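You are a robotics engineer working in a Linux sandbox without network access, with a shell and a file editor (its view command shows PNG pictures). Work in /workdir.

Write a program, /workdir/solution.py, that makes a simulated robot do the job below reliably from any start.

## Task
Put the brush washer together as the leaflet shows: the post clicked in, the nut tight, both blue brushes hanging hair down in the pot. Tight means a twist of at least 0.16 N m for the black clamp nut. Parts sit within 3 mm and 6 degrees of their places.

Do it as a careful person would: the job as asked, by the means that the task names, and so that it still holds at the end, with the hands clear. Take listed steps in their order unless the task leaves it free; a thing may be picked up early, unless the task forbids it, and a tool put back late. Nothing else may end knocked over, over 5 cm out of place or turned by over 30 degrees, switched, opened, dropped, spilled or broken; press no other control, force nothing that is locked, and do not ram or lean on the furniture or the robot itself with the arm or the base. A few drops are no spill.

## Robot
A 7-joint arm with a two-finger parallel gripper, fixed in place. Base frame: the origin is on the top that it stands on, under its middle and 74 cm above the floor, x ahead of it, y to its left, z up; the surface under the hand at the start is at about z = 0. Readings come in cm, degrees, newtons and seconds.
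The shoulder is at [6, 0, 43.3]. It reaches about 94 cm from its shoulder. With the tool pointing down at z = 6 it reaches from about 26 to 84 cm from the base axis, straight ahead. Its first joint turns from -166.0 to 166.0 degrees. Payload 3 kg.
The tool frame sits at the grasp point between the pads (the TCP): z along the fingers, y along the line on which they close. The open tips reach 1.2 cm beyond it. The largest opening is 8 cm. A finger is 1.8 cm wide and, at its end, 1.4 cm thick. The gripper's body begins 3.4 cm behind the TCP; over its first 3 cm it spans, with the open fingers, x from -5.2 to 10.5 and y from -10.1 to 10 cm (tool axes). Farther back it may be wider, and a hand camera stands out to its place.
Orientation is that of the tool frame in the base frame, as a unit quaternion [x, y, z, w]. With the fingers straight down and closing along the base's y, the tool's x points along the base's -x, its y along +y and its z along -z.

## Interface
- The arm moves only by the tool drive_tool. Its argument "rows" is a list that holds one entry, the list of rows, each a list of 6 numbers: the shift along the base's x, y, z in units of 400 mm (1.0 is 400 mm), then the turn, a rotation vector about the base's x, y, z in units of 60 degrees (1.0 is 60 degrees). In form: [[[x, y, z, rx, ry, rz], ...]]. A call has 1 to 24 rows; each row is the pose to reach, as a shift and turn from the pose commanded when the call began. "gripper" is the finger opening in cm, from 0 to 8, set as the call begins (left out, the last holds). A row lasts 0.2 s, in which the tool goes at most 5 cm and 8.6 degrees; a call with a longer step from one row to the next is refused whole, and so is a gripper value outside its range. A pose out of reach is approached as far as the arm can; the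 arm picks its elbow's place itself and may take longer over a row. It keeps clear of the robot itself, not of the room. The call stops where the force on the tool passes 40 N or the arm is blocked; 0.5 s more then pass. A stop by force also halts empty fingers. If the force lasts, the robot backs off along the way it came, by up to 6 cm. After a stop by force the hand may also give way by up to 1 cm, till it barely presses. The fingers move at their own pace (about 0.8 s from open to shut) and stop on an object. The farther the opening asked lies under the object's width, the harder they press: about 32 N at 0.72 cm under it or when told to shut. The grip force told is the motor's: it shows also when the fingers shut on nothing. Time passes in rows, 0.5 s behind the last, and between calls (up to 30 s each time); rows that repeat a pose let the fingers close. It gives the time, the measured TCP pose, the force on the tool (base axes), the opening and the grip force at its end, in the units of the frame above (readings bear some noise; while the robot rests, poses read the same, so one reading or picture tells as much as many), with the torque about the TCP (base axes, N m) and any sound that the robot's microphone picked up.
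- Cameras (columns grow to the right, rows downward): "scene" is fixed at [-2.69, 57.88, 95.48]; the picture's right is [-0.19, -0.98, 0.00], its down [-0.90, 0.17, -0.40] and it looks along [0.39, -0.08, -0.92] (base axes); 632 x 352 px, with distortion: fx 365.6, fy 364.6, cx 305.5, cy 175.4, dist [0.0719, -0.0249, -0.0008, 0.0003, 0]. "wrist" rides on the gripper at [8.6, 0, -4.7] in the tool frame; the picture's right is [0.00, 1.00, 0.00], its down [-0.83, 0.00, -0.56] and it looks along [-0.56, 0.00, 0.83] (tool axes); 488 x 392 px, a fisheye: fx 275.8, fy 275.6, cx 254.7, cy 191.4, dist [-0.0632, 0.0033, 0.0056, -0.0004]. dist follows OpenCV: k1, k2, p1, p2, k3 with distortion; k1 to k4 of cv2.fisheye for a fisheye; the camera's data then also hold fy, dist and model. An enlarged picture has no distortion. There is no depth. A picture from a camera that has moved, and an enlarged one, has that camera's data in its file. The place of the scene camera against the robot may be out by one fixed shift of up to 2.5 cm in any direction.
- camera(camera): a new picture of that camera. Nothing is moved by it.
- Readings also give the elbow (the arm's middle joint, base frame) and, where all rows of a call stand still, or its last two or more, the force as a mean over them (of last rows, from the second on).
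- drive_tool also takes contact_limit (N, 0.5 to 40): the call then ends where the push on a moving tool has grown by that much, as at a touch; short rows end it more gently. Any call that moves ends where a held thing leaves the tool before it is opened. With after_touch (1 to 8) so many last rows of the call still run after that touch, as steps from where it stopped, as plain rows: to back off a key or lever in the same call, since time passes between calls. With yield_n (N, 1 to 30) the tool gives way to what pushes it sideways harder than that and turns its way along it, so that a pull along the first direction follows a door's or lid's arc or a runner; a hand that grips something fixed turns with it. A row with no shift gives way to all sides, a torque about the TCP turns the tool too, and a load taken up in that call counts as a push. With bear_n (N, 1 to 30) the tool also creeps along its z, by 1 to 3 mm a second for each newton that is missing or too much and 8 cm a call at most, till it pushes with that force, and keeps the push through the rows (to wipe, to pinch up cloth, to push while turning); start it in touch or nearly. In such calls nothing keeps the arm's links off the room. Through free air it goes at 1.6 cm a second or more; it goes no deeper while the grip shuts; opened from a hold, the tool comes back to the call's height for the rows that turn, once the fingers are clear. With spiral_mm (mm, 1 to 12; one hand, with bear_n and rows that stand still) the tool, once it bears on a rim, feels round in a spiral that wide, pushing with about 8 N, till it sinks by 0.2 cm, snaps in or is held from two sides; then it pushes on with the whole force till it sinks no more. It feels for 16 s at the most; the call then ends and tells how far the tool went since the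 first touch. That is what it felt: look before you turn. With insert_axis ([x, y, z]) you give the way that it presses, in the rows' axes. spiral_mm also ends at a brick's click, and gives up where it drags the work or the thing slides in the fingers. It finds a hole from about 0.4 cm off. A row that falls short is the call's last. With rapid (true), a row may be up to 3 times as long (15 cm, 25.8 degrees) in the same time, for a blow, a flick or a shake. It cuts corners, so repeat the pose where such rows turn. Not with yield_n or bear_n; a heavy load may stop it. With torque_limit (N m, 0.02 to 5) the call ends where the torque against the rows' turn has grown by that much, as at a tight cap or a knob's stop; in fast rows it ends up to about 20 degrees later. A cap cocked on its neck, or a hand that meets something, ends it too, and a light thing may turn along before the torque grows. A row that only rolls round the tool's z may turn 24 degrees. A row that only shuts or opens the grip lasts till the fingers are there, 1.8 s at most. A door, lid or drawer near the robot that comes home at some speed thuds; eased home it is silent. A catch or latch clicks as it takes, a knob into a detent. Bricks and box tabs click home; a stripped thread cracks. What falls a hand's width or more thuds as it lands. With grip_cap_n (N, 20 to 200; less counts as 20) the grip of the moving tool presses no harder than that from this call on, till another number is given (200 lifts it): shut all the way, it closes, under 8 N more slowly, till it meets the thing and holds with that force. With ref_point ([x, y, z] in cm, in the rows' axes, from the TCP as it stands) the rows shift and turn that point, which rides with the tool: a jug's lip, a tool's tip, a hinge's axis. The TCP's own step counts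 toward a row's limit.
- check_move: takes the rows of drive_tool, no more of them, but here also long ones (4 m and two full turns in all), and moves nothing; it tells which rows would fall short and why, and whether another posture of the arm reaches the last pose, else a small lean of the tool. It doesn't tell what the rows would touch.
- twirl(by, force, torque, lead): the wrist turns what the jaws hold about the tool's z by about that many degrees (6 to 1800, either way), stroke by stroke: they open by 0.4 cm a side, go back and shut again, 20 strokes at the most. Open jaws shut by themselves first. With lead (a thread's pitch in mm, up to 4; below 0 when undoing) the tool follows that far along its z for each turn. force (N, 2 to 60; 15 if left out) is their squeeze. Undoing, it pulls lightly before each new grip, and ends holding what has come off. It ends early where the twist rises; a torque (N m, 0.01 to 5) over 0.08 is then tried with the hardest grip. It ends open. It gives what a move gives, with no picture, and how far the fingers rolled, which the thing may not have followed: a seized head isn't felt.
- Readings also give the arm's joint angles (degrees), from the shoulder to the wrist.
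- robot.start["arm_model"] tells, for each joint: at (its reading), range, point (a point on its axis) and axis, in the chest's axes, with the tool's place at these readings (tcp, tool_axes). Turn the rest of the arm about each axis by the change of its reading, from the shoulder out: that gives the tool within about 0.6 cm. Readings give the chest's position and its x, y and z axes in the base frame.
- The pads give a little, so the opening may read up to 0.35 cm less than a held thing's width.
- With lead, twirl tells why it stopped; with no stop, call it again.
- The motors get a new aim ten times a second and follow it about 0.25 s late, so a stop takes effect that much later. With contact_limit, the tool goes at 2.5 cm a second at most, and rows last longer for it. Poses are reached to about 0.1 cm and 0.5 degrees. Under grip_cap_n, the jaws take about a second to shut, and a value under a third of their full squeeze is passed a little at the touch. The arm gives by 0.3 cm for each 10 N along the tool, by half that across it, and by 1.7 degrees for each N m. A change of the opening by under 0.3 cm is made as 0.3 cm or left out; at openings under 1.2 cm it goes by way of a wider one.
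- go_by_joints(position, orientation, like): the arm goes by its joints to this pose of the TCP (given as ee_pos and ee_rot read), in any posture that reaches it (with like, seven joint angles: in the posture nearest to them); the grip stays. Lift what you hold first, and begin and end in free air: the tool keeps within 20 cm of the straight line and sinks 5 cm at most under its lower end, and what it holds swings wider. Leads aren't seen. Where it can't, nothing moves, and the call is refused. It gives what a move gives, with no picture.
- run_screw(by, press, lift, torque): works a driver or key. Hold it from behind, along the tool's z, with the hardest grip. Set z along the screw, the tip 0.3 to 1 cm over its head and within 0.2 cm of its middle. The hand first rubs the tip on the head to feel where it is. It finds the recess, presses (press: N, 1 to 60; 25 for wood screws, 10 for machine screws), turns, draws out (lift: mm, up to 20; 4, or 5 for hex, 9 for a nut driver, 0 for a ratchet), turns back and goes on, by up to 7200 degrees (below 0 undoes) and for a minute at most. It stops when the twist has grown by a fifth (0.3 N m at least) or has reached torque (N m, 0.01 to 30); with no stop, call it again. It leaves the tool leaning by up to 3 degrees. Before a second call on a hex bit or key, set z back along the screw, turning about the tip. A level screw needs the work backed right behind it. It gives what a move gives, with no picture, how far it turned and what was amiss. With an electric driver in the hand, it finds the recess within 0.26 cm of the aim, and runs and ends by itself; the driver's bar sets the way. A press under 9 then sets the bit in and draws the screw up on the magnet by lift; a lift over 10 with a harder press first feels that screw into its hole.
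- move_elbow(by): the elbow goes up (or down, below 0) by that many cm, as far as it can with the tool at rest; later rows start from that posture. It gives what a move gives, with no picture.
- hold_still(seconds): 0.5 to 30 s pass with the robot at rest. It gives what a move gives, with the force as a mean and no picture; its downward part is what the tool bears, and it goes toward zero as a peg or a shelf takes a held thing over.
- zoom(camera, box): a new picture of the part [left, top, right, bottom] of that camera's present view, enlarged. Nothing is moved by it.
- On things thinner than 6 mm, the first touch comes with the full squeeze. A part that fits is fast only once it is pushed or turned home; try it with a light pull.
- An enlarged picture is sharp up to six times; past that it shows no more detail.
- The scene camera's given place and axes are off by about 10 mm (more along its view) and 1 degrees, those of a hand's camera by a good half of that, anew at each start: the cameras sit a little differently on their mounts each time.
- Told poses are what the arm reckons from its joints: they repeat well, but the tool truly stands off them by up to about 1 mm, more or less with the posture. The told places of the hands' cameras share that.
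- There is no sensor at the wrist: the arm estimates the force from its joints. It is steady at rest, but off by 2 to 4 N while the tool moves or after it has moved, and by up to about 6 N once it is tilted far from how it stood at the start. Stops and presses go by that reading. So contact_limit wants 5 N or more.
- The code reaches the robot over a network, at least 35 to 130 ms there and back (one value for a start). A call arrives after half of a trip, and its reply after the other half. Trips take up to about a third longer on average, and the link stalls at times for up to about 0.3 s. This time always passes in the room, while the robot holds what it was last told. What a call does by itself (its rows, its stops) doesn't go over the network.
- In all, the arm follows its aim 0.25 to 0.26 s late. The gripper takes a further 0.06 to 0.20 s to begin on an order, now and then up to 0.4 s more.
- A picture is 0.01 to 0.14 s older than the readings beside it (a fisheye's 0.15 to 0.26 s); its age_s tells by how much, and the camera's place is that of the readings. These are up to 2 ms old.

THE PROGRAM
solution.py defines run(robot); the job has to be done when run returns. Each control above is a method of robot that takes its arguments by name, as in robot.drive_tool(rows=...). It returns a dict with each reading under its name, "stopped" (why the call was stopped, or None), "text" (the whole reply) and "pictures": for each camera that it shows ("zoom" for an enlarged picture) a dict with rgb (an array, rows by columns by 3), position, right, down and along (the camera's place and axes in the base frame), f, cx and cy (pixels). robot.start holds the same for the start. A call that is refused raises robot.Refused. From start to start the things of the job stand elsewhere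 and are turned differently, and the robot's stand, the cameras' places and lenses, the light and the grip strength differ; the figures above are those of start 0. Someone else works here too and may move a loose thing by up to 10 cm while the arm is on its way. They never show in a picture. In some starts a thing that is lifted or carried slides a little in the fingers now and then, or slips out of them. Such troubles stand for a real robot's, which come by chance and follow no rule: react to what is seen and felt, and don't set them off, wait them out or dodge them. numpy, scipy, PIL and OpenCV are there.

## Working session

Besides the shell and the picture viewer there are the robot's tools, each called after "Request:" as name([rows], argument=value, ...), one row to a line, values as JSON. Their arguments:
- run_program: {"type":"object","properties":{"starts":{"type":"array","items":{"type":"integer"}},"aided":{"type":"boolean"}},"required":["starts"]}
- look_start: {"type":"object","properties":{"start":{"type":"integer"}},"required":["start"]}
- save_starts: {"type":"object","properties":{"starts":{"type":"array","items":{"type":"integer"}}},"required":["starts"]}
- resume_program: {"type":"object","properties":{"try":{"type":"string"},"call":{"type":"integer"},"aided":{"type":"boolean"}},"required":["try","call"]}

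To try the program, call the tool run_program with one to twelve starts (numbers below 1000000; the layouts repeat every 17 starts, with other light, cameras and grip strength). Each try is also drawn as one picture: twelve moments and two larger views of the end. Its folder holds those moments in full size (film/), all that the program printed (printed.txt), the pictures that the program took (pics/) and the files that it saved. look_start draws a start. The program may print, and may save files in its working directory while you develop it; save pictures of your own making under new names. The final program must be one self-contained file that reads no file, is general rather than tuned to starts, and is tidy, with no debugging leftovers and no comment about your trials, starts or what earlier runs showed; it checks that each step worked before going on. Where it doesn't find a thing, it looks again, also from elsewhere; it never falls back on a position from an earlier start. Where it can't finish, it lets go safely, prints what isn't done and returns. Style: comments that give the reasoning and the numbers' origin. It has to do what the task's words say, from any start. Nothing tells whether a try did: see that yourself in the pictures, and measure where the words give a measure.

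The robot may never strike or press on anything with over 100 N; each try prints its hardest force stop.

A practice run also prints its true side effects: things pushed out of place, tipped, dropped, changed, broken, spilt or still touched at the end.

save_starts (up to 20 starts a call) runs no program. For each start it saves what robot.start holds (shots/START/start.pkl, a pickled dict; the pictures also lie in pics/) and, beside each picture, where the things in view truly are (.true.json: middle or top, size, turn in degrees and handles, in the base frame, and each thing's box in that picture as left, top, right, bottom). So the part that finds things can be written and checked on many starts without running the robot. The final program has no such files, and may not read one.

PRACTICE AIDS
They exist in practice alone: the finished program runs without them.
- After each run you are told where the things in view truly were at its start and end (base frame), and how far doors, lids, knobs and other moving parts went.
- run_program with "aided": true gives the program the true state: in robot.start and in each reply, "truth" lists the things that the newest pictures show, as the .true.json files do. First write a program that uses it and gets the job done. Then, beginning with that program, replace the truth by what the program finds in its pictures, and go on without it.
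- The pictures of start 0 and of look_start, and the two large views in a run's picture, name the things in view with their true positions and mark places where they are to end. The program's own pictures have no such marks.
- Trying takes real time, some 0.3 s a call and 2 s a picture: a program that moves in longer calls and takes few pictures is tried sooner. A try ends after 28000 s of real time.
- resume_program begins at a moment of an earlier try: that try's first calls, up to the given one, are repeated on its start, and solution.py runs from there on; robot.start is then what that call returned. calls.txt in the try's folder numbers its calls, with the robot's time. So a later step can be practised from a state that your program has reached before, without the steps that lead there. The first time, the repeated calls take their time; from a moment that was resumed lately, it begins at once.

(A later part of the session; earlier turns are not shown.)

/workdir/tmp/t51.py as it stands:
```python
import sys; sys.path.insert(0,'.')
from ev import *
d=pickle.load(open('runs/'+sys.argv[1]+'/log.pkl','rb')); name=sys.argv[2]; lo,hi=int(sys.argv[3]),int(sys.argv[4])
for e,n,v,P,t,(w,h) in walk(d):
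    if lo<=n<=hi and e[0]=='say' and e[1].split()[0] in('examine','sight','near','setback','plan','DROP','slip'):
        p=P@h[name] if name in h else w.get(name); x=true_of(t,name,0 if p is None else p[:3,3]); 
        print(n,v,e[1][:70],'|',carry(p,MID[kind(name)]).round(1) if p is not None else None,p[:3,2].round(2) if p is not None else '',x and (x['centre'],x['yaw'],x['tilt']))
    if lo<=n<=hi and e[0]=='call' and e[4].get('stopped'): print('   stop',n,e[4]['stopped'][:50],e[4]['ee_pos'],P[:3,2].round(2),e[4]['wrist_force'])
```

Request:
run_program(starts=[300,301,302,303,304,305,306,307], aided=true)

```text
start 300: the program ran to its end; ended at 1418 s after 957 calls; force stops 0; side effects: none; picture: runs/028_start300/film.png
truly, at the start (base frame, cm): brush washer foot middle [52.1, 17.9, 0.9], turned 82.0 degrees; steel rinsing pot middle [29.7, 9.4, 3.0], turned 115.0 degrees; rinsing sieve middle [45.3, 2.1, 3.5], turned -107.0 degrees; red brush hanger middle [77.1, 28.0, 0.5], turned -151.0 degrees; blue wash brush middle [48.9, -9.2, 1.6], turned -21.0 degrees; blue wash brush middle [53.4, -10.9, 1.6], turned -21.0 degrees; square washer post middle [59.0, 34.1, 7.3], turned -162.0 degrees; black clamp nut middle [72.8, 39.0, 0.7], turned 46.0 degrees; double brush rest middle [50.9, -10.6, 0.8], turned -111.0 degrees
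truly, at the end (base frame, cm): brush washer foot middle [52.1, 17.8, 0.9], turned 81.0 degrees; steel rinsing pot middle [52.5, 20.3, 4.0], turned -133.0 degrees; rinsing sieve middle [52.5, 20.3, 4.9], turned -85.0 degrees; red brush hanger middle [51.9, 16.4, 12.3], turned 80.0 degrees; blue wash brush middle [49.2, -10.2, 1.6], turned 8.0 degrees; blue wash brush middle [53.7, -10.8, 1.6], turned -20.0 degrees; square washer post middle [51.2, 12.4, 7.1], turned 171.0 degrees; black clamp nut middle [51.2, 12.4, 13.5], turned 26.0 degrees
Setback: the hanger slipped out of the fingers.
Setback: the nut slipped out of the fingers.
Setback: the nut did not go into its place.
Setback: the brush 1 slipped out of the fingers.
Setback: the hand met something on its way to the brush 1.
Setback: the hand met something on its way to the brush 1.
Setback: the hand met something on its way to the brush 1.
Setback: the hand met something on its way to the brush 1.
Setback: the hand met something on its way to the brush 1.
Setback: the hand met something on its way to the brush 1.
Setback: the hand met something on its way to the brush 1.
Setback: the hand met something on its way to the brush 1.
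Setback: the hand met something on its way to the brush 1.
Not done: brush 1, brush 2 not mounted.

start 301: the program ran to its end; ended at 1035 s after 675 calls; force stops 0; side effects: none; picture: runs/028_start301/film.png
truly, at the start (base frame, cm): brush washer foot middle [52.6, 17.7, 0.9], turned -96.0 degrees; steel rinsing pot middle [54.5, 35.8, 3.0], turned -170.0 degrees; rinsing sieve middle [79.7, 0.4, 3.5], turned -68.0 degrees; red brush hanger middle [28.7, -0.5, 0.5], turned -8.0 degrees; blue wash brush middle [81.6, 15.8, 1.6], turned 74.0 degrees; blue wash brush middle [83.0, 20.5, 1.6], turned 74.0 degrees; square washer post middle [42.0, 1.1, 7.3], turned -13.0 degrees; black clamp nut middle [31.6, 11.5, 0.7], turned 126.0 degrees; small peg block middle [42.0, 1.1, 1.0], turned -13.0 degrees
truly, at the end (base frame, cm): brush washer foot middle [52.6, 17.7, 0.9], turned -96.0 degrees; steel rinsing pot middle [52.4, 15.3, 4.0], turned -177.0 degrees; rinsing sieve middle [52.4, 15.3, 4.9], turned -44.0 degrees; red brush hanger middle [52.7, 19.2, 12.3], turned -96.0 degrees; blue wash brush middle [50.4, 15.4, 12.8], turned -11.0 degrees; blue wash brush middle [54.1, 15.1, 12.8], turned 6.0 degrees; square washer post middle [53.1, 23.2, 7.1], turned -6.0 degrees; black clamp nut middle [53.1, 23.2, 13.5], turned -179.0 degrees
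Setback: the hanger slipped out of the fingers.
Setback: the nut slipped out of the fingers.
Setback: the brush 1 can't be brought to its place as it is held.
Setback: the brush 1 can't be brought to its place as it is held.
Setback: the brush 1 can't be brought to its place as it is held.
Setback: the brush 2 slipped out of the fingers.
The brush washer is put together.

start 302: the program ran to its end; ended at 855 s after 549 calls; force stops 0; side effects: none; picture: runs/028_start302/film.png
truly, at the start (base frame, cm): brush washer foot middle [13.7, 49.8, 0.9], turned 94.0 degrees; steel rinsing pot middle [15.8, 31.7, 3.0], turned -89.0 degrees; rinsing sieve middle [-0.6, 39.9, 3.5], turned 155.0 degrees; red brush hanger middle [1.5, 74.7, 0.5], turned -85.0 degrees; blue wash brush middle [34.6, 36.3, 1.6], turned 36.0 degrees; blue wash brush middle [38.5, 39.1, 1.6], turned 36.0 degrees; square washer post middle [6.4, 64.3, 7.3], turned -84.0 degrees; black clamp nut middle [25.3, 67.2, 0.7], turned -55.0 degrees; small peg block middle [6.4, 64.3, 1.0], turned -84.0 degrees; double brush rest middle [36.9, 37.2, 0.8], turned -54.0 degrees
truly, at the end (base frame, cm): brush washer foot middle [13.7, 49.8, 0.9], turned 94.0 degrees; steel rinsing pot middle [13.6, 52.3, 4.0], turned -85.0 degrees; rinsing sieve middle [13.5, 52.4, 4.9], turned 128.0 degrees; red brush hanger middle [-2.2, 69.6, 0.5], turned -73.0 degrees; blue wash brush middle [34.6, 36.3, 1.6], turned 36.0 degrees; blue wash brush middle [38.5, 39.1, 1.6], turned 36.0 degrees; square washer post middle [14.1, 44.3, 7.1], turned -86.0 degrees; black clamp nut middle [25.3, 67.2, 0.7], turned -55.0 degrees
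Setback: the sieve is not between the fingers.
Setback: the hanger slipped out of the fingers.
Setback: the hanger can't be gripped where it is.
Setback: the hanger can't be gripped where it is.
Setback: the hanger can't be gripped where it is.
Setback: the hanger can't be gripped where it is.
Setback: the hanger can't be gripped where it is.
Setback: the hanger can't be gripped where it is.
Setback: the hanger can't be gripped where it is.
Setback: the hanger can't be gripped where it is.
Setback: the hanger can't be gripped where it is.
Not done: hanger, nut, brush 1, brush 2 not mounted.

start 303: the program ran to its end; ended at 2007 s after 1465 calls; force stops 0; side effects: none; picture: runs/028_start303/film.png
truly, at the start (base frame, cm): brush washer foot middle [46.8, -25.2, 0.9], turned -159.0 degrees; steel rinsing pot middle [28.2, -10.7, 3.0], turned -41.0 degrees; rinsing sieve middle [24.8, -24.6, 3.5], turned 159.0 degrees; red brush hanger middle [74.6, -21.8, 0.5], turned -155.0 degrees; blue wash brush middle [20.4, -34.6, 1.6], turned -75.0 degrees; blue wash brush middle [21.7, -39.2, 1.6], turned -75.0 degrees; square washer post middle [50.0, -9.2, 7.3], turned 161.0 degrees; black clamp nut middle [61.1, -35.7, 0.7], turned -71.0 degrees; double brush rest middle [20.5, -37.0, 0.8], turned -165.0 degrees; leaflet middle [68.2, -52.2, 13.3], turned -170.0 degrees; small peg block middle [50.0, -9.2, 1.0], turned 161.0 degrees
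truly, at the end (base frame, cm): brush washer foot middle [46.8, -25.2, 0.9], turned -159.0 degrees; steel rinsing pot middle [44.6, -26.1, 4.0], turned -48.0 degrees; rinsing sieve middle [44.6, -26.2, 4.9], turned 180.0 degrees; red brush hanger middle [48.2, -24.7, 12.0], turned -159.0 degrees; blue wash brush middle [20.4, -34.6, 1.6], turned -75.0 degrees; blue wash brush middle [21.7, -39.2, 1.6], turned -75.0 degrees; square washer post middle [52.0, -23.3, 7.1], turned 111.0 degrees; black clamp nut middle [64.1, -14.6, 0.7], turned -97.0 degrees
Setback: the pot has moved.
Setback: the nut slipped out of the fingers.
Setback: the nut can't be gripped where it is.
Setback: the nut can't be gripped where it is.
Setback: the nut can't be gripped where it is.
Setback: the nut can't be gripped where it is.
Setback: the nut can't be gripped where it is.
Setback: the nut can't be gripped where it is.
Setback: the nut can't be gripped where it is.
Setback: the nut can't be gripped where it is.
Setback: the nut can't be gripped where it is.
Not done: nut, brush 1, brush 2 not mounted.

start 304: the program ran to its end; ended at 4927 s after 1043 calls; force stops 0; side effects: none; picture: runs/028_start304/film.png
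truly, at the start (base frame, cm): brush washer foot middle [48.8, 16.3, 0.9], turned 100.0 degrees; steel rinsing pot middle [51.5, -2.2, 3.0], turned 23.0 degrees; rinsing sieve middle [78.3, 6.2, 3.5], turned -18.0 degrees; red brush hanger middle [19.8, 8.4, 0.5], turned -1.0 degrees; blue wash brush middle [73.9, 22.9, 1.6], turned 90.0 degrees; blue wash brush middle [73.9, 27.7, 1.6], turned 90.0 degrees; square washer post middle [35.9, 12.6, 7.3], turned 17.0 degrees; black clamp nut middle [61.3, 26.3, 0.7], turned -79.0 degrees; small peg block middle [35.9, 12.6, 1.0], turned 17.0 degrees
truly, at the end (base frame, cm): brush washer foot middle [48.7, 16.2, 0.9], turned 100.0 degrees; steel rinsing pot middle [48.3, 18.5, 4.0], turned 62.0 degrees; rinsing sieve middle [48.3, 18.5, 4.9], turned -8.0 degrees; red brush hanger middle [48.9, 14.7, 11.9], turned 100.0 degrees; blue wash brush middle [73.9, 22.9, 1.6], turned 90.0 degrees; blue wash brush middle [73.9, 27.7, 1.6], turned 90.0 degrees; square washer post middle [49.6, 10.8, 7.1], turned 10.0 degrees; black clamp nut middle [49.6, 10.8, 13.6], turned -65.0 degrees
Setback: the hanger slipped out of the fingers.
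Setback: the nut slipped out of the fingers.
Setback: the nut did not come tight.
Setback: the nut did not come tight.
Setback: the nut did not come tight.
Setback: the nut did not come tight.
Setback: the nut did not come tight.
Setback: the nut did not come tight.
Setback: the nut did not come tight.
Setback: the nut did not come tight.
Setback: the nut did not come tight.
Not done: nut, brush 1, brush 2 not mounted.

start 305: the program ran to its end; ended at 2621 s after 1205 calls; force stops 0; side effects: none; picture: runs/028_start305/film.png
truly, at the start (base frame, cm): brush washer foot middle [55.5, 22.2, 0.9], turned 97.0 degrees; steel rinsing pot middle [54.1, 41.5, 3.0], turned 26.0 degrees; rinsing sieve middle [87.6, 23.1, 3.5], turned 155.0 degrees; red brush hanger middle [30.4, 37.8, 0.5], turned -37.0 degrees; blue wash brush middle [70.9, 35.1, 1.6], turned 90.0 degrees; blue wash brush middle [70.9, 39.9, 1.6], turned 90.0 degrees; square washer post middle [39.3, 19.9, 7.3], turned -35.0 degrees; black clamp nut middle [30.1, 13.9, 0.7], turned -50.0 degrees; small peg block middle [39.3, 19.9, 1.0], turned -35.0 degrees; leaflet middle [22.7, 57.2, 13.3], turned 1.0 degrees
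truly, at the end (base frame, cm): brush washer foot middle [55.5, 22.1, 0.9], turned 97.0 degrees; steel rinsing pot middle [55.3, 24.6, 4.0], turned 3.0 degrees; rinsing sieve middle [55.2, 24.6, 4.9], turned -48.0 degrees; red brush hanger middle [55.7, 20.7, 11.9], turned 97.0 degrees; blue wash brush middle [70.9, 35.1, 1.6], turned 90.0 degrees; blue wash brush middle [70.9, 39.9, 1.6], turned 90.0 degrees; square washer post middle [56.2, 16.7, 7.1], turned 7.0 degrees; black clamp nut middle [56.2, 16.7, 13.6], turned -143.0 degrees
Setback: the hanger slipped out of the fingers.
Setback: the nut slipped out of the fingers.
Setback: the nut did not come tight.
Setback: the nut is not where it was.
Setback: the nut has moved.
Setback: the nut can't be gripped where it is.
Setback: the nut can't be gripped where it is.
Setback: the nut can't be gripped where it is.
Setback: the nut can't be gripped where it is.
Setback: the nut is not where it was.
Setback: the nut can't be gripped where it is.
Not done: nut, brush 1, brush 2 not mounted.

start 306: the program ran to its end; ended at 1174 s after 772 calls; force stops 0; side effects: none; picture: runs/028_start306/film.png
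truly, at the start (base frame, cm): brush washer foot middle [25.0, 48.1, 0.9], turned 15.0 degrees; steel rinsing pot middle [23.1, 23.0, 3.0], turned -81.0 degrees; rinsing sieve middle [52.4, 37.2, 3.5], turned -28.0 degrees; red brush hanger middle [29.5, 77.6, 0.5], turned -120.0 degrees; blue wash brush middle [39.3, 23.1, 1.6], turned 7.0 degrees; blue wash brush middle [44.0, 23.7, 1.6], turned 7.0 degrees; square washer post middle [25.1, 62.0, 7.3], turned -62.0 degrees; black clamp nut middle [39.4, 71.6, 0.7], turned -122.0 degrees; double brush rest middle [41.7, 22.8, 0.8], turned -83.0 degrees; small peg block middle [25.1, 62.0, 1.0], turned -62.0 degrees
truly, at the end (base frame, cm): brush washer foot middle [25.0, 48.2, 0.9], turned 15.0 degrees; steel rinsing pot middle [27.5, 48.9, 4.0], turned -5.0 degrees; rinsing sieve middle [27.4, 48.8, 4.9], turned -15.0 degrees; red brush hanger middle [23.6, 47.8, 12.3], turned 14.0 degrees; blue wash brush middle [27.1, 50.7, 12.8], turned 163.0 degrees; blue wash brush middle [27.8, 46.8, 12.8], turned 131.0 degrees; square washer post middle [19.7, 46.8, 7.1], turned -75.0 degrees; black clamp nut middle [19.7, 46.8, 13.5], turned 10.0 degrees
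Setback: the hanger slipped out of the fingers.
Setback: the nut slipped out of the fingers.
Setback: the brush 1 slipped out of the fingers.
Setback: the fingers closed to 0.0 cm on the brush 2.
Setback: the brush 2 slipped out of the fingers.
The brush washer is put together.

start 307: the program ran to its end; ended at 2752 s after 1770 calls; force stops 0; side effects: none; picture: runs/028_start307/film.png
truly, at the start (base frame, cm): brush washer foot middle [19.8, 51.2, 0.9], turned -47.0 degrees; steel rinsing pot middle [21.5, 33.5, 3.0], turned -10.0 degrees; rinsing sieve middle [26.9, 22.1, 3.5], turned -123.0 degrees; red brush hanger middle [14.8, 79.9, 0.5], turned -98.0 degrees; blue wash brush middle [36.8, 27.8, 1.6], turned 0.0 degrees; blue wash brush middle [41.6, 27.9, 1.6], turned 0.0 degrees; square washer post middle [23.2, 68.0, 7.3], turned -117.0 degrees; black clamp nut middle [31.9, 69.7, 0.7], turned 61.0 degrees; double brush rest middle [39.2, 27.2, 0.8], turned -90.0 degrees; leaflet middle [54.6, 66.7, 13.3], turned -88.0 degrees
truly, at the end (base frame, cm): 
Setback: the hand met something on its way to the pot.
Setback: the sieve slipped out of the fingers.
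Setback: the hanger slipped out of the fingers.
Setback: the nut slipped out of the fingers.
Setback: the nut can't be gripped where it is.
Setback: the nut can't be gripped where it is.
Setback: the nut can't be gripped where it is.
Setback: the nut can't be gripped where it is.
Setback: the nut can't be gripped where it is.
Setback: the nut can't be gripped where it is.
Setback: the nut can't be gripped where it is.
Setback: the nut can't be gripped where it is.
Setback: the nut can't be gripped where it is.
Not done: nut, brush 1, brush 2 not mounted.
```

```bash
cd /workdir; tail -1 solution.py; for s in 303 307; do echo "## $s"; python tmp/t51.py 028_start$s nut 0 2000 | sed -n '/DROP nut/,$p' | head -14 | cut -c1-210; done
```

```text
DROP=["hanger","nut","brush 1","brush 2"]; SEED=5
## 303
305 112 DROP nut | [ 64.1 -37.4  11.6] [-0.09  0.05  0.99] ([64.1, -37.5, 11.5], -67.0, 6)
308 112 setback the nut slipped out of the fingers | None  ([69.9, -31.8, 0.7], -115.0, 180)
342 123 examine nut 0.56 [0.15, -0.19, 1.36, 179.99, -0.03, 0.01] | [ 69.9 -31.8   0.7] [ 0. -0. -1.] ([69.9, -31.8, 0.7], -115.0, 180)
342 123 plan nut [] [] | [ 69.9 -31.8   0.7] [ 0. -0. -1.] ([69.9, -31.8, 0.7], -115.0, 180)
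342 123 plan nut [] [] | [ 69.9 -31.8   0.7] [ 0. -0. -1.] ([69.9, -31.8, 0.7], -115.0, 180)
342 123 plan nut [0.6] [[0.0, 0.0, 0.01, 0.0, -0.0, -90.0]] | [ 69.9 -31.8   0.7] [ 0. -0. -1.] ([69.9, -31.8, 0.7], -115.0, 180)
347 125 sight nut 0.52 [-0.0, 0.02, -0.03, -0.0, -0.01, 0.0] | [ 69.8 -31.8   0.7] [-0. -0. -1.] ([69.9, -31.8, 0.7], -115.0, 180)
352 127 near nut 0.61 0.62 [-0.0, -0.05, -0.1, -0.01, -0.02, 0.02] | [ 69.8 -31.7   0.8] [-0. -0. -1.] ([69.9, -31.8, 0.7], -115.0, 180)
   stop 373 stopped in row 11: the force on the tool changed b [64.14, -14.68, 1.41] [ 0.    0.01 -1.  ] [-0.7, 1.0, -0.4]
375 136 plan nut [] [] | [ 64.1 -14.5   0.6] [ 0. -0. -1.] ([64.2, -14.7, 0.7], -112.0, 180)
375 136 plan nut [] [] | [ 64.1 -14.5   0.6] [ 0. -0. -1.] ([64.2, -14.7, 0.7], -112.0, 180)
375 136 plan nut [0.1] [[0.0, 0.0, -0.05, 0.0, 0.0, -90.0]] | [ 64.1 -14.5   0.6] [ 0. -0. -1.] ([64.2, -14.7, 0.7], -112.0, 180)
380 138 sight nut 0.52 [0.02, 0.19, -0.02, -0.01, -0.0, 0.0] | [ 64.1 -14.7   0.6] [-0. -0. -1.] ([64.2, -14.7, 0.7], -112.0, 180)
385 140 near nut 0.6 0.59 [0.0, -0.08, -0.16, -0.01, -0.0, 0.01] | [ 64.1 -14.6   0.8] [-0. -0. -1.] ([64.2, -14.7, 0.7], -112.0, 180)
## 307
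459 165 DROP nut | [31.9 69.7  4.9] [-0.  0.  1.] ([31.9, 69.7, 4.8], 61.0, 0)
462 165 setback the nut slipped out of the fingers | None  ([29.3, 65.8, 0.7], -163.0, 180)
497 176 examine nut 0.49 [-0.02, 0.16, -0.17, 3.91, 0.77, -0.42] | [23.3 45.2  8.3] [-0.68  0.73  0.  ] ([29.3, 65.8, 0.7], -163.0, 180)
511 182 examine nut 0.48 [-5.79, -0.0, 7.37, -0.0, 123.37, 0.0] | [22.7 53.4  8.3] [-0.23 -0.97  0.  ] ([29.3, 65.8, 0.7], -163.0, 180)
523 187 examine nut 0.63 [3.51, -8.66, -13.4, -63.5, -8.31, -7.99] | [29.3 65.9  0.3] [-0.15 -0.42  0.9 ] ([29.3, 65.8, 0.7], -163.0, 180)
523 187 plan nut [] [] | [29.3 65.9  0.3] [-0.15 -0.42  0.9 ] ([29.3, 65.8, 0.7], -163.0, 180)
523 187 plan nut [] [] | [29.3 65.9  0.3] [-0.15 -0.42  0.9 ] ([29.3, 65.8, 0.7], -163.0, 180)
523 187 plan nut [] [] | [29.3 65.9  0.3] [-0.15 -0.42  0.9 ] ([29.3, 65.8, 0.7], -163.0, 180)
523 187 plan nut [] [] | [29.3 65.9  0.3] [-0.15 -0.42  0.9 ] ([29.3, 65.8, 0.7], -163.0, 180)
523 187 setback the nut can't be gripped where it is | [29.3 65.9  0.3] [-0.15 -0.42  0.9 ] ([29.3, 65.8, 0.7], -163.0, 180)
556 198 examine nut 0.52 [0.01, -0.32, 0.27, -21.56, 2.53, 23.14] | [23.4 44.5  8.3] [-0.7   0.72  0.  ] ([29.3, 65.8, 0.7], -163.0, 180)
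570 204 examine nut 0.6 [-6.21, 1.06, 7.51, -8.01, 132.83, -8.37] | [23.  53.1  9.4] [-0.05 -1.   -0.06] ([29.3, 65.8, 0.7], -163.0, 180)
582 209 examine nut 0.59 [7.6, -8.98, -12.46, -24.9, -37.85, -6.93] | [29.4 66.   0.5] [-0.53 -0.71  0.46] ([29.3, 65.8, 0.7], -163.0, 180)
582 209 plan nut [] [] | [29.4 66.   0.5] [-0.53 -0.71  0.46] ([29.3, 65.8, 0.7], -163.0, 180)Exception ignored on flushing sys.stdout:
BrokenPipeError: [Errno 32] Broken pipe
```

```bash
cd /workdir && for s in 304 305; do echo "## $s"; python tmp/t51.py 028_start$s nut 0 2000 | sed -n '/DROP nut/,$p' | head -22 | cut -c1-210; python ev.py "028*$s" twirl | head -9 | cut -c1-140; done
```

```text
## 304
334 120 DROP nut | [61.3 26.3  4.8] [-0.01  0.    1.  ] ([61.3, 26.3, 4.7], -79.0, 0)
337 120 setback the nut slipped out of the fingers | None  ([58.4, 12.2, 0.7], 0.0, 180)
371 131 examine nut 0.57 [0.03, -0.1, -0.17, -5.25, -0.84, -0.15] | [58.5 12.2  0.4] [-0.01  0.09  1.  ] ([58.4, 12.2, 0.7], 0.0, 180)
371 131 plan nut [1.8] [[0.0, -0.03, 1.82, 0.04, 0.0, -0.01]] | [58.5 12.2  0.4] [-0.01  0.09  1.  ] ([58.4, 12.2, 0.7], 0.0, 180)
376 133 sight nut 0.63 [0.07, -0.03, 0.02, -0.01, 0.05, -0.39] | [58.5 12.2  0.5] [-0.01  0.09  1.  ] ([58.4, 12.2, 0.7], 0.0, 180)
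381 135 near nut 0.64 0.65 [0.02, -0.01, 0.02, 0.01, 0.05, -0.43] | [58.6 12.2  0.5] [-0.01  0.09  1.  ] ([58.4, 12.2, 0.7], 0.0, 180)
   stop 403 stopped in row 13: the force on the tool changed b [49.95, 10.83, 14.65] [-0.24  0.09 -0.97] [0.5, -0.5, 1.1]
417 145 setback the nut did not come tight | None  ([49.8, 10.9, 13.6], 71.0, 173)
466 160 examine nut 0.64 [-0.02, -0.02, -0.07, 0.0, 0.0, 0.0] | [49.9 10.9 13.3] [0. 0. 1.] ([49.8, 10.9, 13.6], 71.0, 173)
466 160 plan nut [0.7] [[0.0, 0.0, 1.55, 0.0, -0.0, 0.01]] | [49.9 10.9 13.3] [0. 0. 1.] ([49.8, 10.9, 13.6], 71.0, 173)
471 162 sight nut 0.61 [0.01, 0.01, -0.01, 0.0, 0.0, 0.0] | [49.8 10.9 13.3] [0. 0. 1.] ([49.8, 10.9, 13.6], 71.0, 173)
476 164 near nut 0.56 0.56 [0.03, -0.0, -0.03, -0.01, 0.03, 0.0] | [49.8 10.9 13.3] [-0.  0.  1.] ([49.8, 10.9, 13.6], 71.0, 173)
493 166 setback the nut did not come tight | None  ([49.8, 10.9, 13.6], -152.0, 173)
544 181 examine nut 0.57 [-0.02, -0.02, -0.05, 0.01, 0.0, -0.0] | [49.8 10.9 13.3] [0. 0. 1.] ([49.8, 10.9, 13.6], -152.0, 173)
544 181 plan nut [0.9] [[0.0, 0.0, 1.55, 0.0, 0.0, 0.0]] | [49.8 10.9 13.3] [0. 0. 1.] ([49.8, 10.9, 13.6], -152.0, 173)
550 183 sight nut 0.58 [0.02, 0.03, -0.01, 0.0, 0.01, -0.0] | [49.8 10.9 13.3] [0. 0. 1.] ([49.8, 10.9, 13.6], -152.0, 173)
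555 185 near nut 0.53 0.47 [0.0, 0.0, -0.01, -0.0, 0.04, 0.0] | [49.8 10.9 13.3] [0. 0. 1.] ([49.8, 10.9, 13.6], -152.0, 173)
572 187 setback the nut did not come tight | None  ([49.8, 10.9, 13.6], -19.0, 173)
622 202 examine nut 0.61 [-0.01, -0.01, -0.06, 0.01, 0.02, -0.0] | [49.8 10.9 13.3] [0. 0. 1.] ([49.8, 10.9, 13.6], -19.0, 173)
622 202 plan nut [0.9] [[0.0, 0.0, 1.55, -0.0, -0.0, 0.0]] | [49.8 10.9 13.3] [0. 0. 1.] ([49.8, 10.9, 13.6], -19.0, 173)
628 204 sight nut 0.6 [0.04, 0.02, -0.01, 0.0, 0.01, 0.0] | [49.8 10.9 13.3] [0. 0. 1.] ([49.8, 10.9, 13.6], -19.0, 173)
633 206 near nut 0.53 0.43 [0.01, 0.01, -0.01, 0.0, 0.02, -0.0] | [49.8 10.9 13.3] [0. 0. 1.] ([49.8, 10.9, 13.6], -19.0, 173)
# 028_start304 table -0.05
406 v145 twirl 1190.0 None 0.29 [-0.1 0.02 -0.31 0.25 0.7 -69.03] 
408 v145 twirl 900.0 None 0.34 [-0.09 0.01 -0.36 -0.35 0.8 -69.03] 
410 v145 twirl 900.0 None 0.54 [-0.06 0.02 -0.56 -0.47 0.82 -68.16] 
412 v145 twirl 900.0 None 0.48 [-0.04 0.02 -0.5 -0.82 0.27 -67.54] 
414 v145 twirl 900.0 None 0.5 [-0.09 0.02 -0.52 -0.58 0.22 -66.67] 
416 v145 twirl 900.0 None 0.53 [-0.05 0.08 -0.55 -0.72 0.12 -65.65] 
482 v166 twirl 1130.0 None 0.17 [0.07 0.05 -0.25 -0.24 0.38 -128.88] 
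484 v166 twirl 900.0 None 0.39 [0.02 0.17 -0.47 -1.08 0.71 -128.47] 
## 305
317 117 DROP nut | [44.1 13.7 11.9] [-0.18  0.07  0.98] ([44.1, 13.7, 11.8], -93.0, 11)
320 117 setback the nut slipped out of the fingers | None  ([64.5, 8.5, 1.3], 32.0, 90)
353 128 examine nut 0.5 [0.12, -0.61, 1.41, 31.35, -109.15, -109.12] | [50.6 25.3  8.2] [ 0.71 -0.7   0.  ] ([64.5, 8.5, 1.3], 32.0, 90)
366 134 examine nut 0.62 [4.13, -1.33, 7.2, -84.88, -35.31, -35.31] | [58.1 23.6  7.6] [ 0. -0.  1.] ([64.5, 8.5, 1.3], 32.0, 90)
378 139 examine nut 0.44 [-0.02, -0.0, -0.02, -0.01, 0.01, 0.0] | [51.5 29.5  3. ] [ 0.22 -0.98  0.  ] ([64.5, 8.5, 1.3], 32.0, 90)
390 144 examine nut 0.6 [6.94, 2.94, 8.17, 3.42, -117.56, -3.57] | [59.3 23.8  6. ] [-0.97  0.26  0.02] ([64.5, 8.5, 1.3], 32.0, 90)
402 149 examine nut 0.36 [0.05, -0.03, 0.61, -0.09, 1.23, 0.02] | [64.6  8.2  1.3] [-0.53  0.85 -0.  ] ([64.5, 8.5, 1.3], 32.0, 90)
402 149 plan nut [3.4] [[-0.0, 0.0, 1.55, 69.28, 69.28, -69.28]] | [64.6  8.2  1.3] [-0.53  0.85 -0.  ] ([64.5, 8.5, 1.3], 32.0, 90)
408 151 sight nut 0.43 [-0.0, 0.02, 0.05, 0.01, -0.39, 0.0] | [64.6  8.2  1.3] [-0.52  0.85 -0.  ] ([64.5, 8.5, 1.3], 32.0, 90)
413 153 near nut 0.44 0.47 [-0.03, 0.12, -0.05, -0.01, 0.13, -0.0] | [64.7  8.2  1.4] [-0.53  0.85 -0.  ] ([64.5, 8.5, 1.3], 32.0, 90)
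   stop 433 stopped in row 14: the force on the tool changed b [56.13, 16.56, 13.94] [-0.12  0.99  0.  ] [2.1, -2.4, -0.9]
447 161 setback the nut did not come tight | None  ([56.2, 16.7, 13.6], -143.0, 173)
495 176 examine nut 0.6 [7.27, -3.16, -4.45, 119.0, -135.05, -0.0] | [58.4 24.3  7.6] [ 0. -0. -1.] ([56.2, 16.7, 13.6], -143.0, 173)
507 181 examine nut 0.43 [-0.01, -0.0, -0.01, 0.01, 0.01, -0.0] | [51.  26.2  8.2] [ 0.55 -0.83  0.  ] ([56.2, 16.7, 13.6], -143.0, 173)
520 187 examine nut 0.66 [5.37, -0.79, 7.94, 3.17, -139.04, -4.29] | [58.9 23.4  7.5] [-0.96  0.26  0.04] ([56.2, 16.7, 13.6], -143.0, 173)
532 192 examine nut 0.58 [16.83, -4.28, 12.81, -21.23, 67.41, 94.75] | [42.2 10.5  3.2] [-0.52 -0.21  0.83] ([56.2, 16.7, 13.6], -143.0, 173)
532 192 plan nut [1.7] [[-0.0, -0.0, 1.55, -0.0, -150.0, -0.0]] | [42.2 10.5  3.2] [-0.52 -0.21  0.83] ([56.2, 16.7, 13.6], -143.0, 173)
537 194 sight nut 0.32 [4.11, 6.25, -3.3, 95.13, 13.46, 143.21] | [42.2 10.5  3.2] [-0.52 -0.21  0.83] ([56.2, 16.7, 13.6], -143.0, 173)
537 194 setback the nut is not where it was | [42.2 10.5  3.2] [-0.52 -0.21  0.83] ([56.2, 16.7, 13.6], -143.0, 173)
586 209 examine nut 0.42 [12.61, 8.67, -2.51, 87.61, 100.93, 53.86] | [52.4 22.   8.2] [0.92 0.38 0.  ] ([56.2, 16.7, 13.6], -143.0, 173)
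597 213 examine nut 0.59 [0.56, 0.09, 7.04, -47.74, -81.4, -84.52] | [58.1 25.   9. ] [ 0.15 -0.06  0.99] ([56.2, 16.7, 13.6], -143.0, 173)
597 213 plan nut [4.6] [[-0.0, 0.0, 1.55, 168.77, 45.22, -22.22]] | [58.1 25.   9. ] [ 0.15 -0.06  0.99] ([56.2, 16.7, 13.6], -143.0, 173)
# 028_start305 table -0.12
436 v161 twirl 1021.0 None 0.24 [-0.02 -0.09 -0.49 -0.36 0.47 -51.8] 
438 v161 twirl 890.0 None 0.53 [0.05 -0.14 -0.78 -0.48 0.72 -61.08] 
440 v161 twirl 900.0 None 0.56 [0.0 -0.16 -0.81 -0.72 0.24 -60.26] 
442 v161 twirl 900.0 None 0.35 [0.06 -0.15 -0.6 -0.84 -0.6 -59.49] 
444 v161 twirl 900.0 None 0.52 [-0.03 -0.1 -0.77 -0.96 -1.08 -58.97] 
446 v161 twirl 900.0 None 0.5 [0.01 -0.19 -0.75 -1.2 -0.84 -58.15] 
```

```bash
cd /workdir && python tmp/t51.py 028_start302 hanger 0 2000 2>/dev/null | sed -n '/DROP hanger/,$p' | head -7 | cut -c1-210; python tmp/t51.py 028_start300 'brush 1' 0 2000 2>/dev/null | sed -n '/DROP brush/,$p' | head -12 | cut -c1-230;  python tmp/t51.py 028_start301 'brush 1' 0 2000 2>/dev/null | sed -n '/plan brush 1/,$p' | head -16 | cut -c1-230; python tmp/t51.py 028_start307 pot 0 120 2>/dev/null | head -6 | cut -c1-230;  python tmp/t51.py 028_start306 'brush 2' 0 2000 2>/dev/null | sed -n '/plan brush 2/,$p' | head -8 | cut -c1-230
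```

```text
265 97 DROP hanger | [ 1.5 74.8  5.6] [-0.  0.  1.] ([1.4, 74.8, 5.5], -85.0, 0)
268 97 setback the hanger slipped out of the fingers | None  ([-2.2, 69.6, 0.5], -73.0, 0)
299 108 examine hanger 0.86 [0.15, 0.13, 0.03, 0.01, -0.0, -0.47] | [-2.1 69.7  0.5] [-0. -0.  1.] ([-2.2, 69.6, 0.5], -73.0, 0)
299 108 plan hanger [] [] | [-2.1 69.7  0.5] [-0. -0.  1.] ([-2.2, 69.6, 0.5], -73.0, 0)
299 108 plan hanger [] [] | [-2.1 69.7  0.5] [-0. -0.  1.] ([-2.2, 69.6, 0.5], -73.0, 0)
299 108 setback the hanger can't be gripped where it is | [-2.1 69.7  0.5] [-0. -0.  1.] ([-2.2, 69.6, 0.5], -73.0, 0)
330 119 examine hanger 0.82 [0.01, -0.01, 0.02, 0.02, -0.08, 0.0] | [-2.1 69.7  0.5] [-0.  0.  1.] ([-2.2, 69.6, 0.5], -73.0, 0)
575 209 DROP brush 1 | [48.8 -9.4 13.2] [-0.35 -0.93 -0.  ] ([48.8, -9.2, 13.0], -92.0, 90)
578 209 setback the brush 1 slipped out of the fingers | None  ([49.1, -10.2, 1.6], 8.0, 90)
611 220 examine brush 1 0.81 [-0.01, 0.07, -0.04, -0.0, -0.17, -0.0] | [ 49.1 -10.3   1.7] [ 0.14 -0.99  0.  ] ([49.1, -10.2, 1.6], 8.0, 90)
611 220 plan brush 1 [3.9] [[-0.0, 0.27, 1.6, 80.18, -80.18, 61.52]] | [ 49.1 -10.3   1.7] [ 0.14 -0.99  0.  ] ([49.1, -10.2, 1.6], 8.0, 90)
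617 222 sight brush 1 0.91 [0.02, 0.04, 0.03, 0.06, -0.02, 0.0] | [ 49.1 -10.3   1.7] [ 0.14 -0.99 -0.  ] ([49.1, -10.2, 1.6], 8.0, 90)
   stop 619 stopped in row 12: the force on the tool changed b [49.32, -12.18, 3.03] [-0.04  0.26 -0.97] [-0.8, 0.6, 2.7]
619 222 setback the hand met something on its way to the brush 1 | [ 49.1 -10.3   1.7] [ 0.14 -0.99 -0.  ] ([49.1, -10.2, 1.6], 8.0, 90)
653 233 examine brush 1 0.82 [0.01, -0.03, -0.02, -0.02, -0.0, 0.0] | [ 49.1 -10.3   1.7] [ 0.14 -0.99 -0.  ] ([49.1, -10.2, 1.6], 8.0, 90)
653 233 plan brush 1 [4.0] [[-0.0, 0.26, 1.6, 80.18, -80.18, 61.52]] | [ 49.1 -10.3   1.7] [ 0.14 -0.99 -0.  ] ([49.1, -10.2, 1.6], 8.0, 90)
659 235 sight brush 1 0.91 [0.02, 0.02, 0.04, 0.03, -0.01, 0.0] | [ 49.1 -10.3   1.7] [ 0.14 -0.99 -0.  ] ([49.1, -10.2, 1.6], 8.0, 90)
   stop 661 stopped in row 12: the force on the tool changed b [49.38, -12.15, 3.03] [-0.04  0.25 -0.97] [-0.2, -0.5, 2.1]
661 235 setback the hand met something on its way to the brush 1 | [ 49.1 -10.3   1.7] [ 0.14 -0.99 -0.  ] ([49.1, -10.2, 1.6], 8.0, 90)
427 155 plan brush 1 [11.4] [[0.0, 0.46, 1.6, 67.42, -51.74, 87.87]] | [83.8 20.2  1.6] [ 0.96 -0.28  0.  ] ([83.0, 20.5, 1.6], 74.0, 90)
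433 157 sight brush 1 0.85 [-0.02, 0.06, -0.83, 0.02, 0.06, -0.0] | [83.  20.4  1.6] [ 0.96 -0.28 -0.  ] ([83.0, 20.5, 1.6], 74.0, 90)
438 159 near brush 1 0.89 0.84 [-0.02, 0.06, 0.03, 0.02, -0.02, 0.0] | [83.  20.4  1.7] [ 0.96 -0.28 -0.  ] ([83.0, 20.5, 1.6], 74.0, 90)
447 163 slip brush 1 [0.15, -0.03, -0.08, 0.1, -0.46, -0.16] | [83.  20.5 13. ] [ 0.96 -0.28  0.  ] ([83.1, 20.6, 13.0], 102.0, 90)
447 163 setback the brush 1 can't be brought to its place as it is held | [83.  20.5 13. ] [ 0.96 -0.28  0.  ] ([83.1, 20.6, 13.0], 102.0, 90)
447 163 setback the brush 1 can't be brought to its place as it is held | [83.  20.5 13. ] [ 0.96 -0.28  0.  ] ([83.1, 20.6, 13.0], 102.0, 90)
447 163 setback the brush 1 can't be brought to its place as it is held | [83.  20.5 13. ] [ 0.96 -0.28  0.  ] ([83.1, 20.6, 13.0], 102.0, 90)
447 163 DROP brush 1 | [83.  20.5 13. ] [ 0.96 -0.28  0.  ] ([83.1, 20.6, 13.0], 102.0, 90)
486 174 examine brush 1 0.87 [0.17, -0.25, -0.17, -7.83, -5.11, -0.04] | [83.8 21.7  1.3] [ 0.82 -0.56  0.14] ([83.8, 21.7, 1.3], -120.0, 82)
486 174 plan brush 1 [10.9] [[0.0, 0.41, 1.66, 80.18, -61.52, 80.18]] | [83.8 21.7  1.3] [ 0.82 -0.56  0.14] ([83.8, 21.7, 1.3], -120.0, 82)
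491 176 sight brush 1 0.85 [-0.01, 0.07, -0.02, 0.05, 0.02, 0.0] | [83.8 21.7  1.4] [ 0.82 -0.56  0.14] ([83.8, 21.7, 1.3], -120.0, 82)
496 178 near brush 1 0.89 0.88 [-0.0, 0.01, 0.02, 0.08, 0.02, 0.0] | [83.8 21.7  1.4] [ 0.82 -0.56  0.13] ([83.8, 21.7, 1.3], -120.0, 82)
   stop 525 stopped in row 15: the force on the tool changed b [54.09, 14.3, 14.54] [0.11 0.99 0.  ] [-2.1, -1.9, 2.3]
545 197 examine brush 1 0.81 [-0.05, -0.09, 0.03, 0.06, -0.02, 0.04] | [54.2 15.  12.9] [-0.  0.  1.] ([54.1, 15.1, 12.8], 6.0, 0)
545 197 plan brush 2 [7.6] [[0.0, 0.34, 1.6, 58.11, -58.11, 75.73]] | [54.2 15.  12.9] [-0.  0.  1.] ([54.1, 15.1, 12.8], 6.0, 0)
550 199 sight brush 2 0.87 [0.26, 0.04, -0.69, 0.02, -2.94, 0.0] | [54.2 15.  12.9] [-0.  0.  1.] ([54.1, 15.1, 12.8], 6.0, 0)
36 8 plan pot [2.2] [[-3.45, 1.99, 4.2, 0.01, -0.02, 0.0]] | [21.5 33.4  3. ] [0. 0. 1.] ([21.5, 33.5, 3.0], -10.0, 0)
41 10 sight pot 0.62 [0.01, 0.1, 0.01, 0.08, 0.02, -0.07] | [21.5 33.5  3. ] [ 0. -0.  1.] ([21.5, 33.5, 3.0], -10.0, 0)
   stop 43 stopped in row 7: the force on the tool changed by [18.07, 35.57, 7.25] [-0.    0.01 -1.  ] [0.2, 0.6, -0.4]
43 10 setback the hand met something on its way to the pot | [21.5 33.5  3. ] [ 0. -0.  1.] ([12.8, 34.2, 3.0], -11.0, 0)
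76 21 examine pot 0.65 [-8.79, 0.66, -0.03, -0.0, -0.03, 0.08] | [12.7 34.2  3. ] [-0. -0.  1.] ([12.8, 34.2, 3.0], -11.0, 0)
91 27 examine pot 0.67 [0.03, 0.03, 0.03, 0.02, -0.01, -0.01] | [12.7 34.2  3. ] [-0. -0.  1.] ([12.8, 34.2, 3.0], -11.0, 0)
541 194 plan brush 2 [4.5] [[0.0, 0.27, 1.6, 80.18, -61.52, 80.18]] | [61.3 33.3  1.6] [ 0.06 -1.    0.  ] ([61.9, 33.7, 0.7], -177.0, 90)
548 196 sight brush 2 0.56 [0.35, -0.03, 0.44, -0.03, -0.45, -0.0] | [61.7 32.9  1.5] [ 0.05 -1.    0.  ] ([61.9, 33.7, 0.7], -177.0, 90)
553 198 near brush 2 0.47 0.39 [0.02, -0.06, -0.0, -0.03, -0.02, -0.0] | [61.7 32.9  1.5] [ 0.05 -1.    0.  ] ([61.9, 33.7, 0.7], -177.0, 90)
   stop 554 stopped in row 5: the force on the tool changed by [61.78, 31.29, 1.96] [ 0.26  0.01 -0.97] [-2.7, 0.5, -0.3]
556 198 setback the fingers closed to 0.0 cm on the brush 2 | [61.7 32.9  1.5] [ 0.05 -1.    0.  ] ([63.0, 33.8, 0.7], 3.0, 90)
591 209 examine brush 2 0.92 [1.18, -0.72, -0.79, -0.15, 0.11, 26.45] | [62.8 33.8  0.8] [ 0.05 -1.    0.  ] ([62.9, 33.8, 0.7], 3.0, 90)
591 209 plan brush 2 [5.7] [[0.29, 0.59, 1.6, 58.11, -75.73, 58.11]] | [62.8 33.8  0.8] [ 0.05 -1.    0.  ] ([62.9, 33.8, 0.7], 3.0, 90)
597 211 sight brush 2 0.9 [0.02, 0.03, 0.0, 0.03, -0.02, -0.0] | [62.8 33.8  0.8] [ 0.05 -1.    0.  ] ([62.9, 33.8, 0.7], 3.0, 90)
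```

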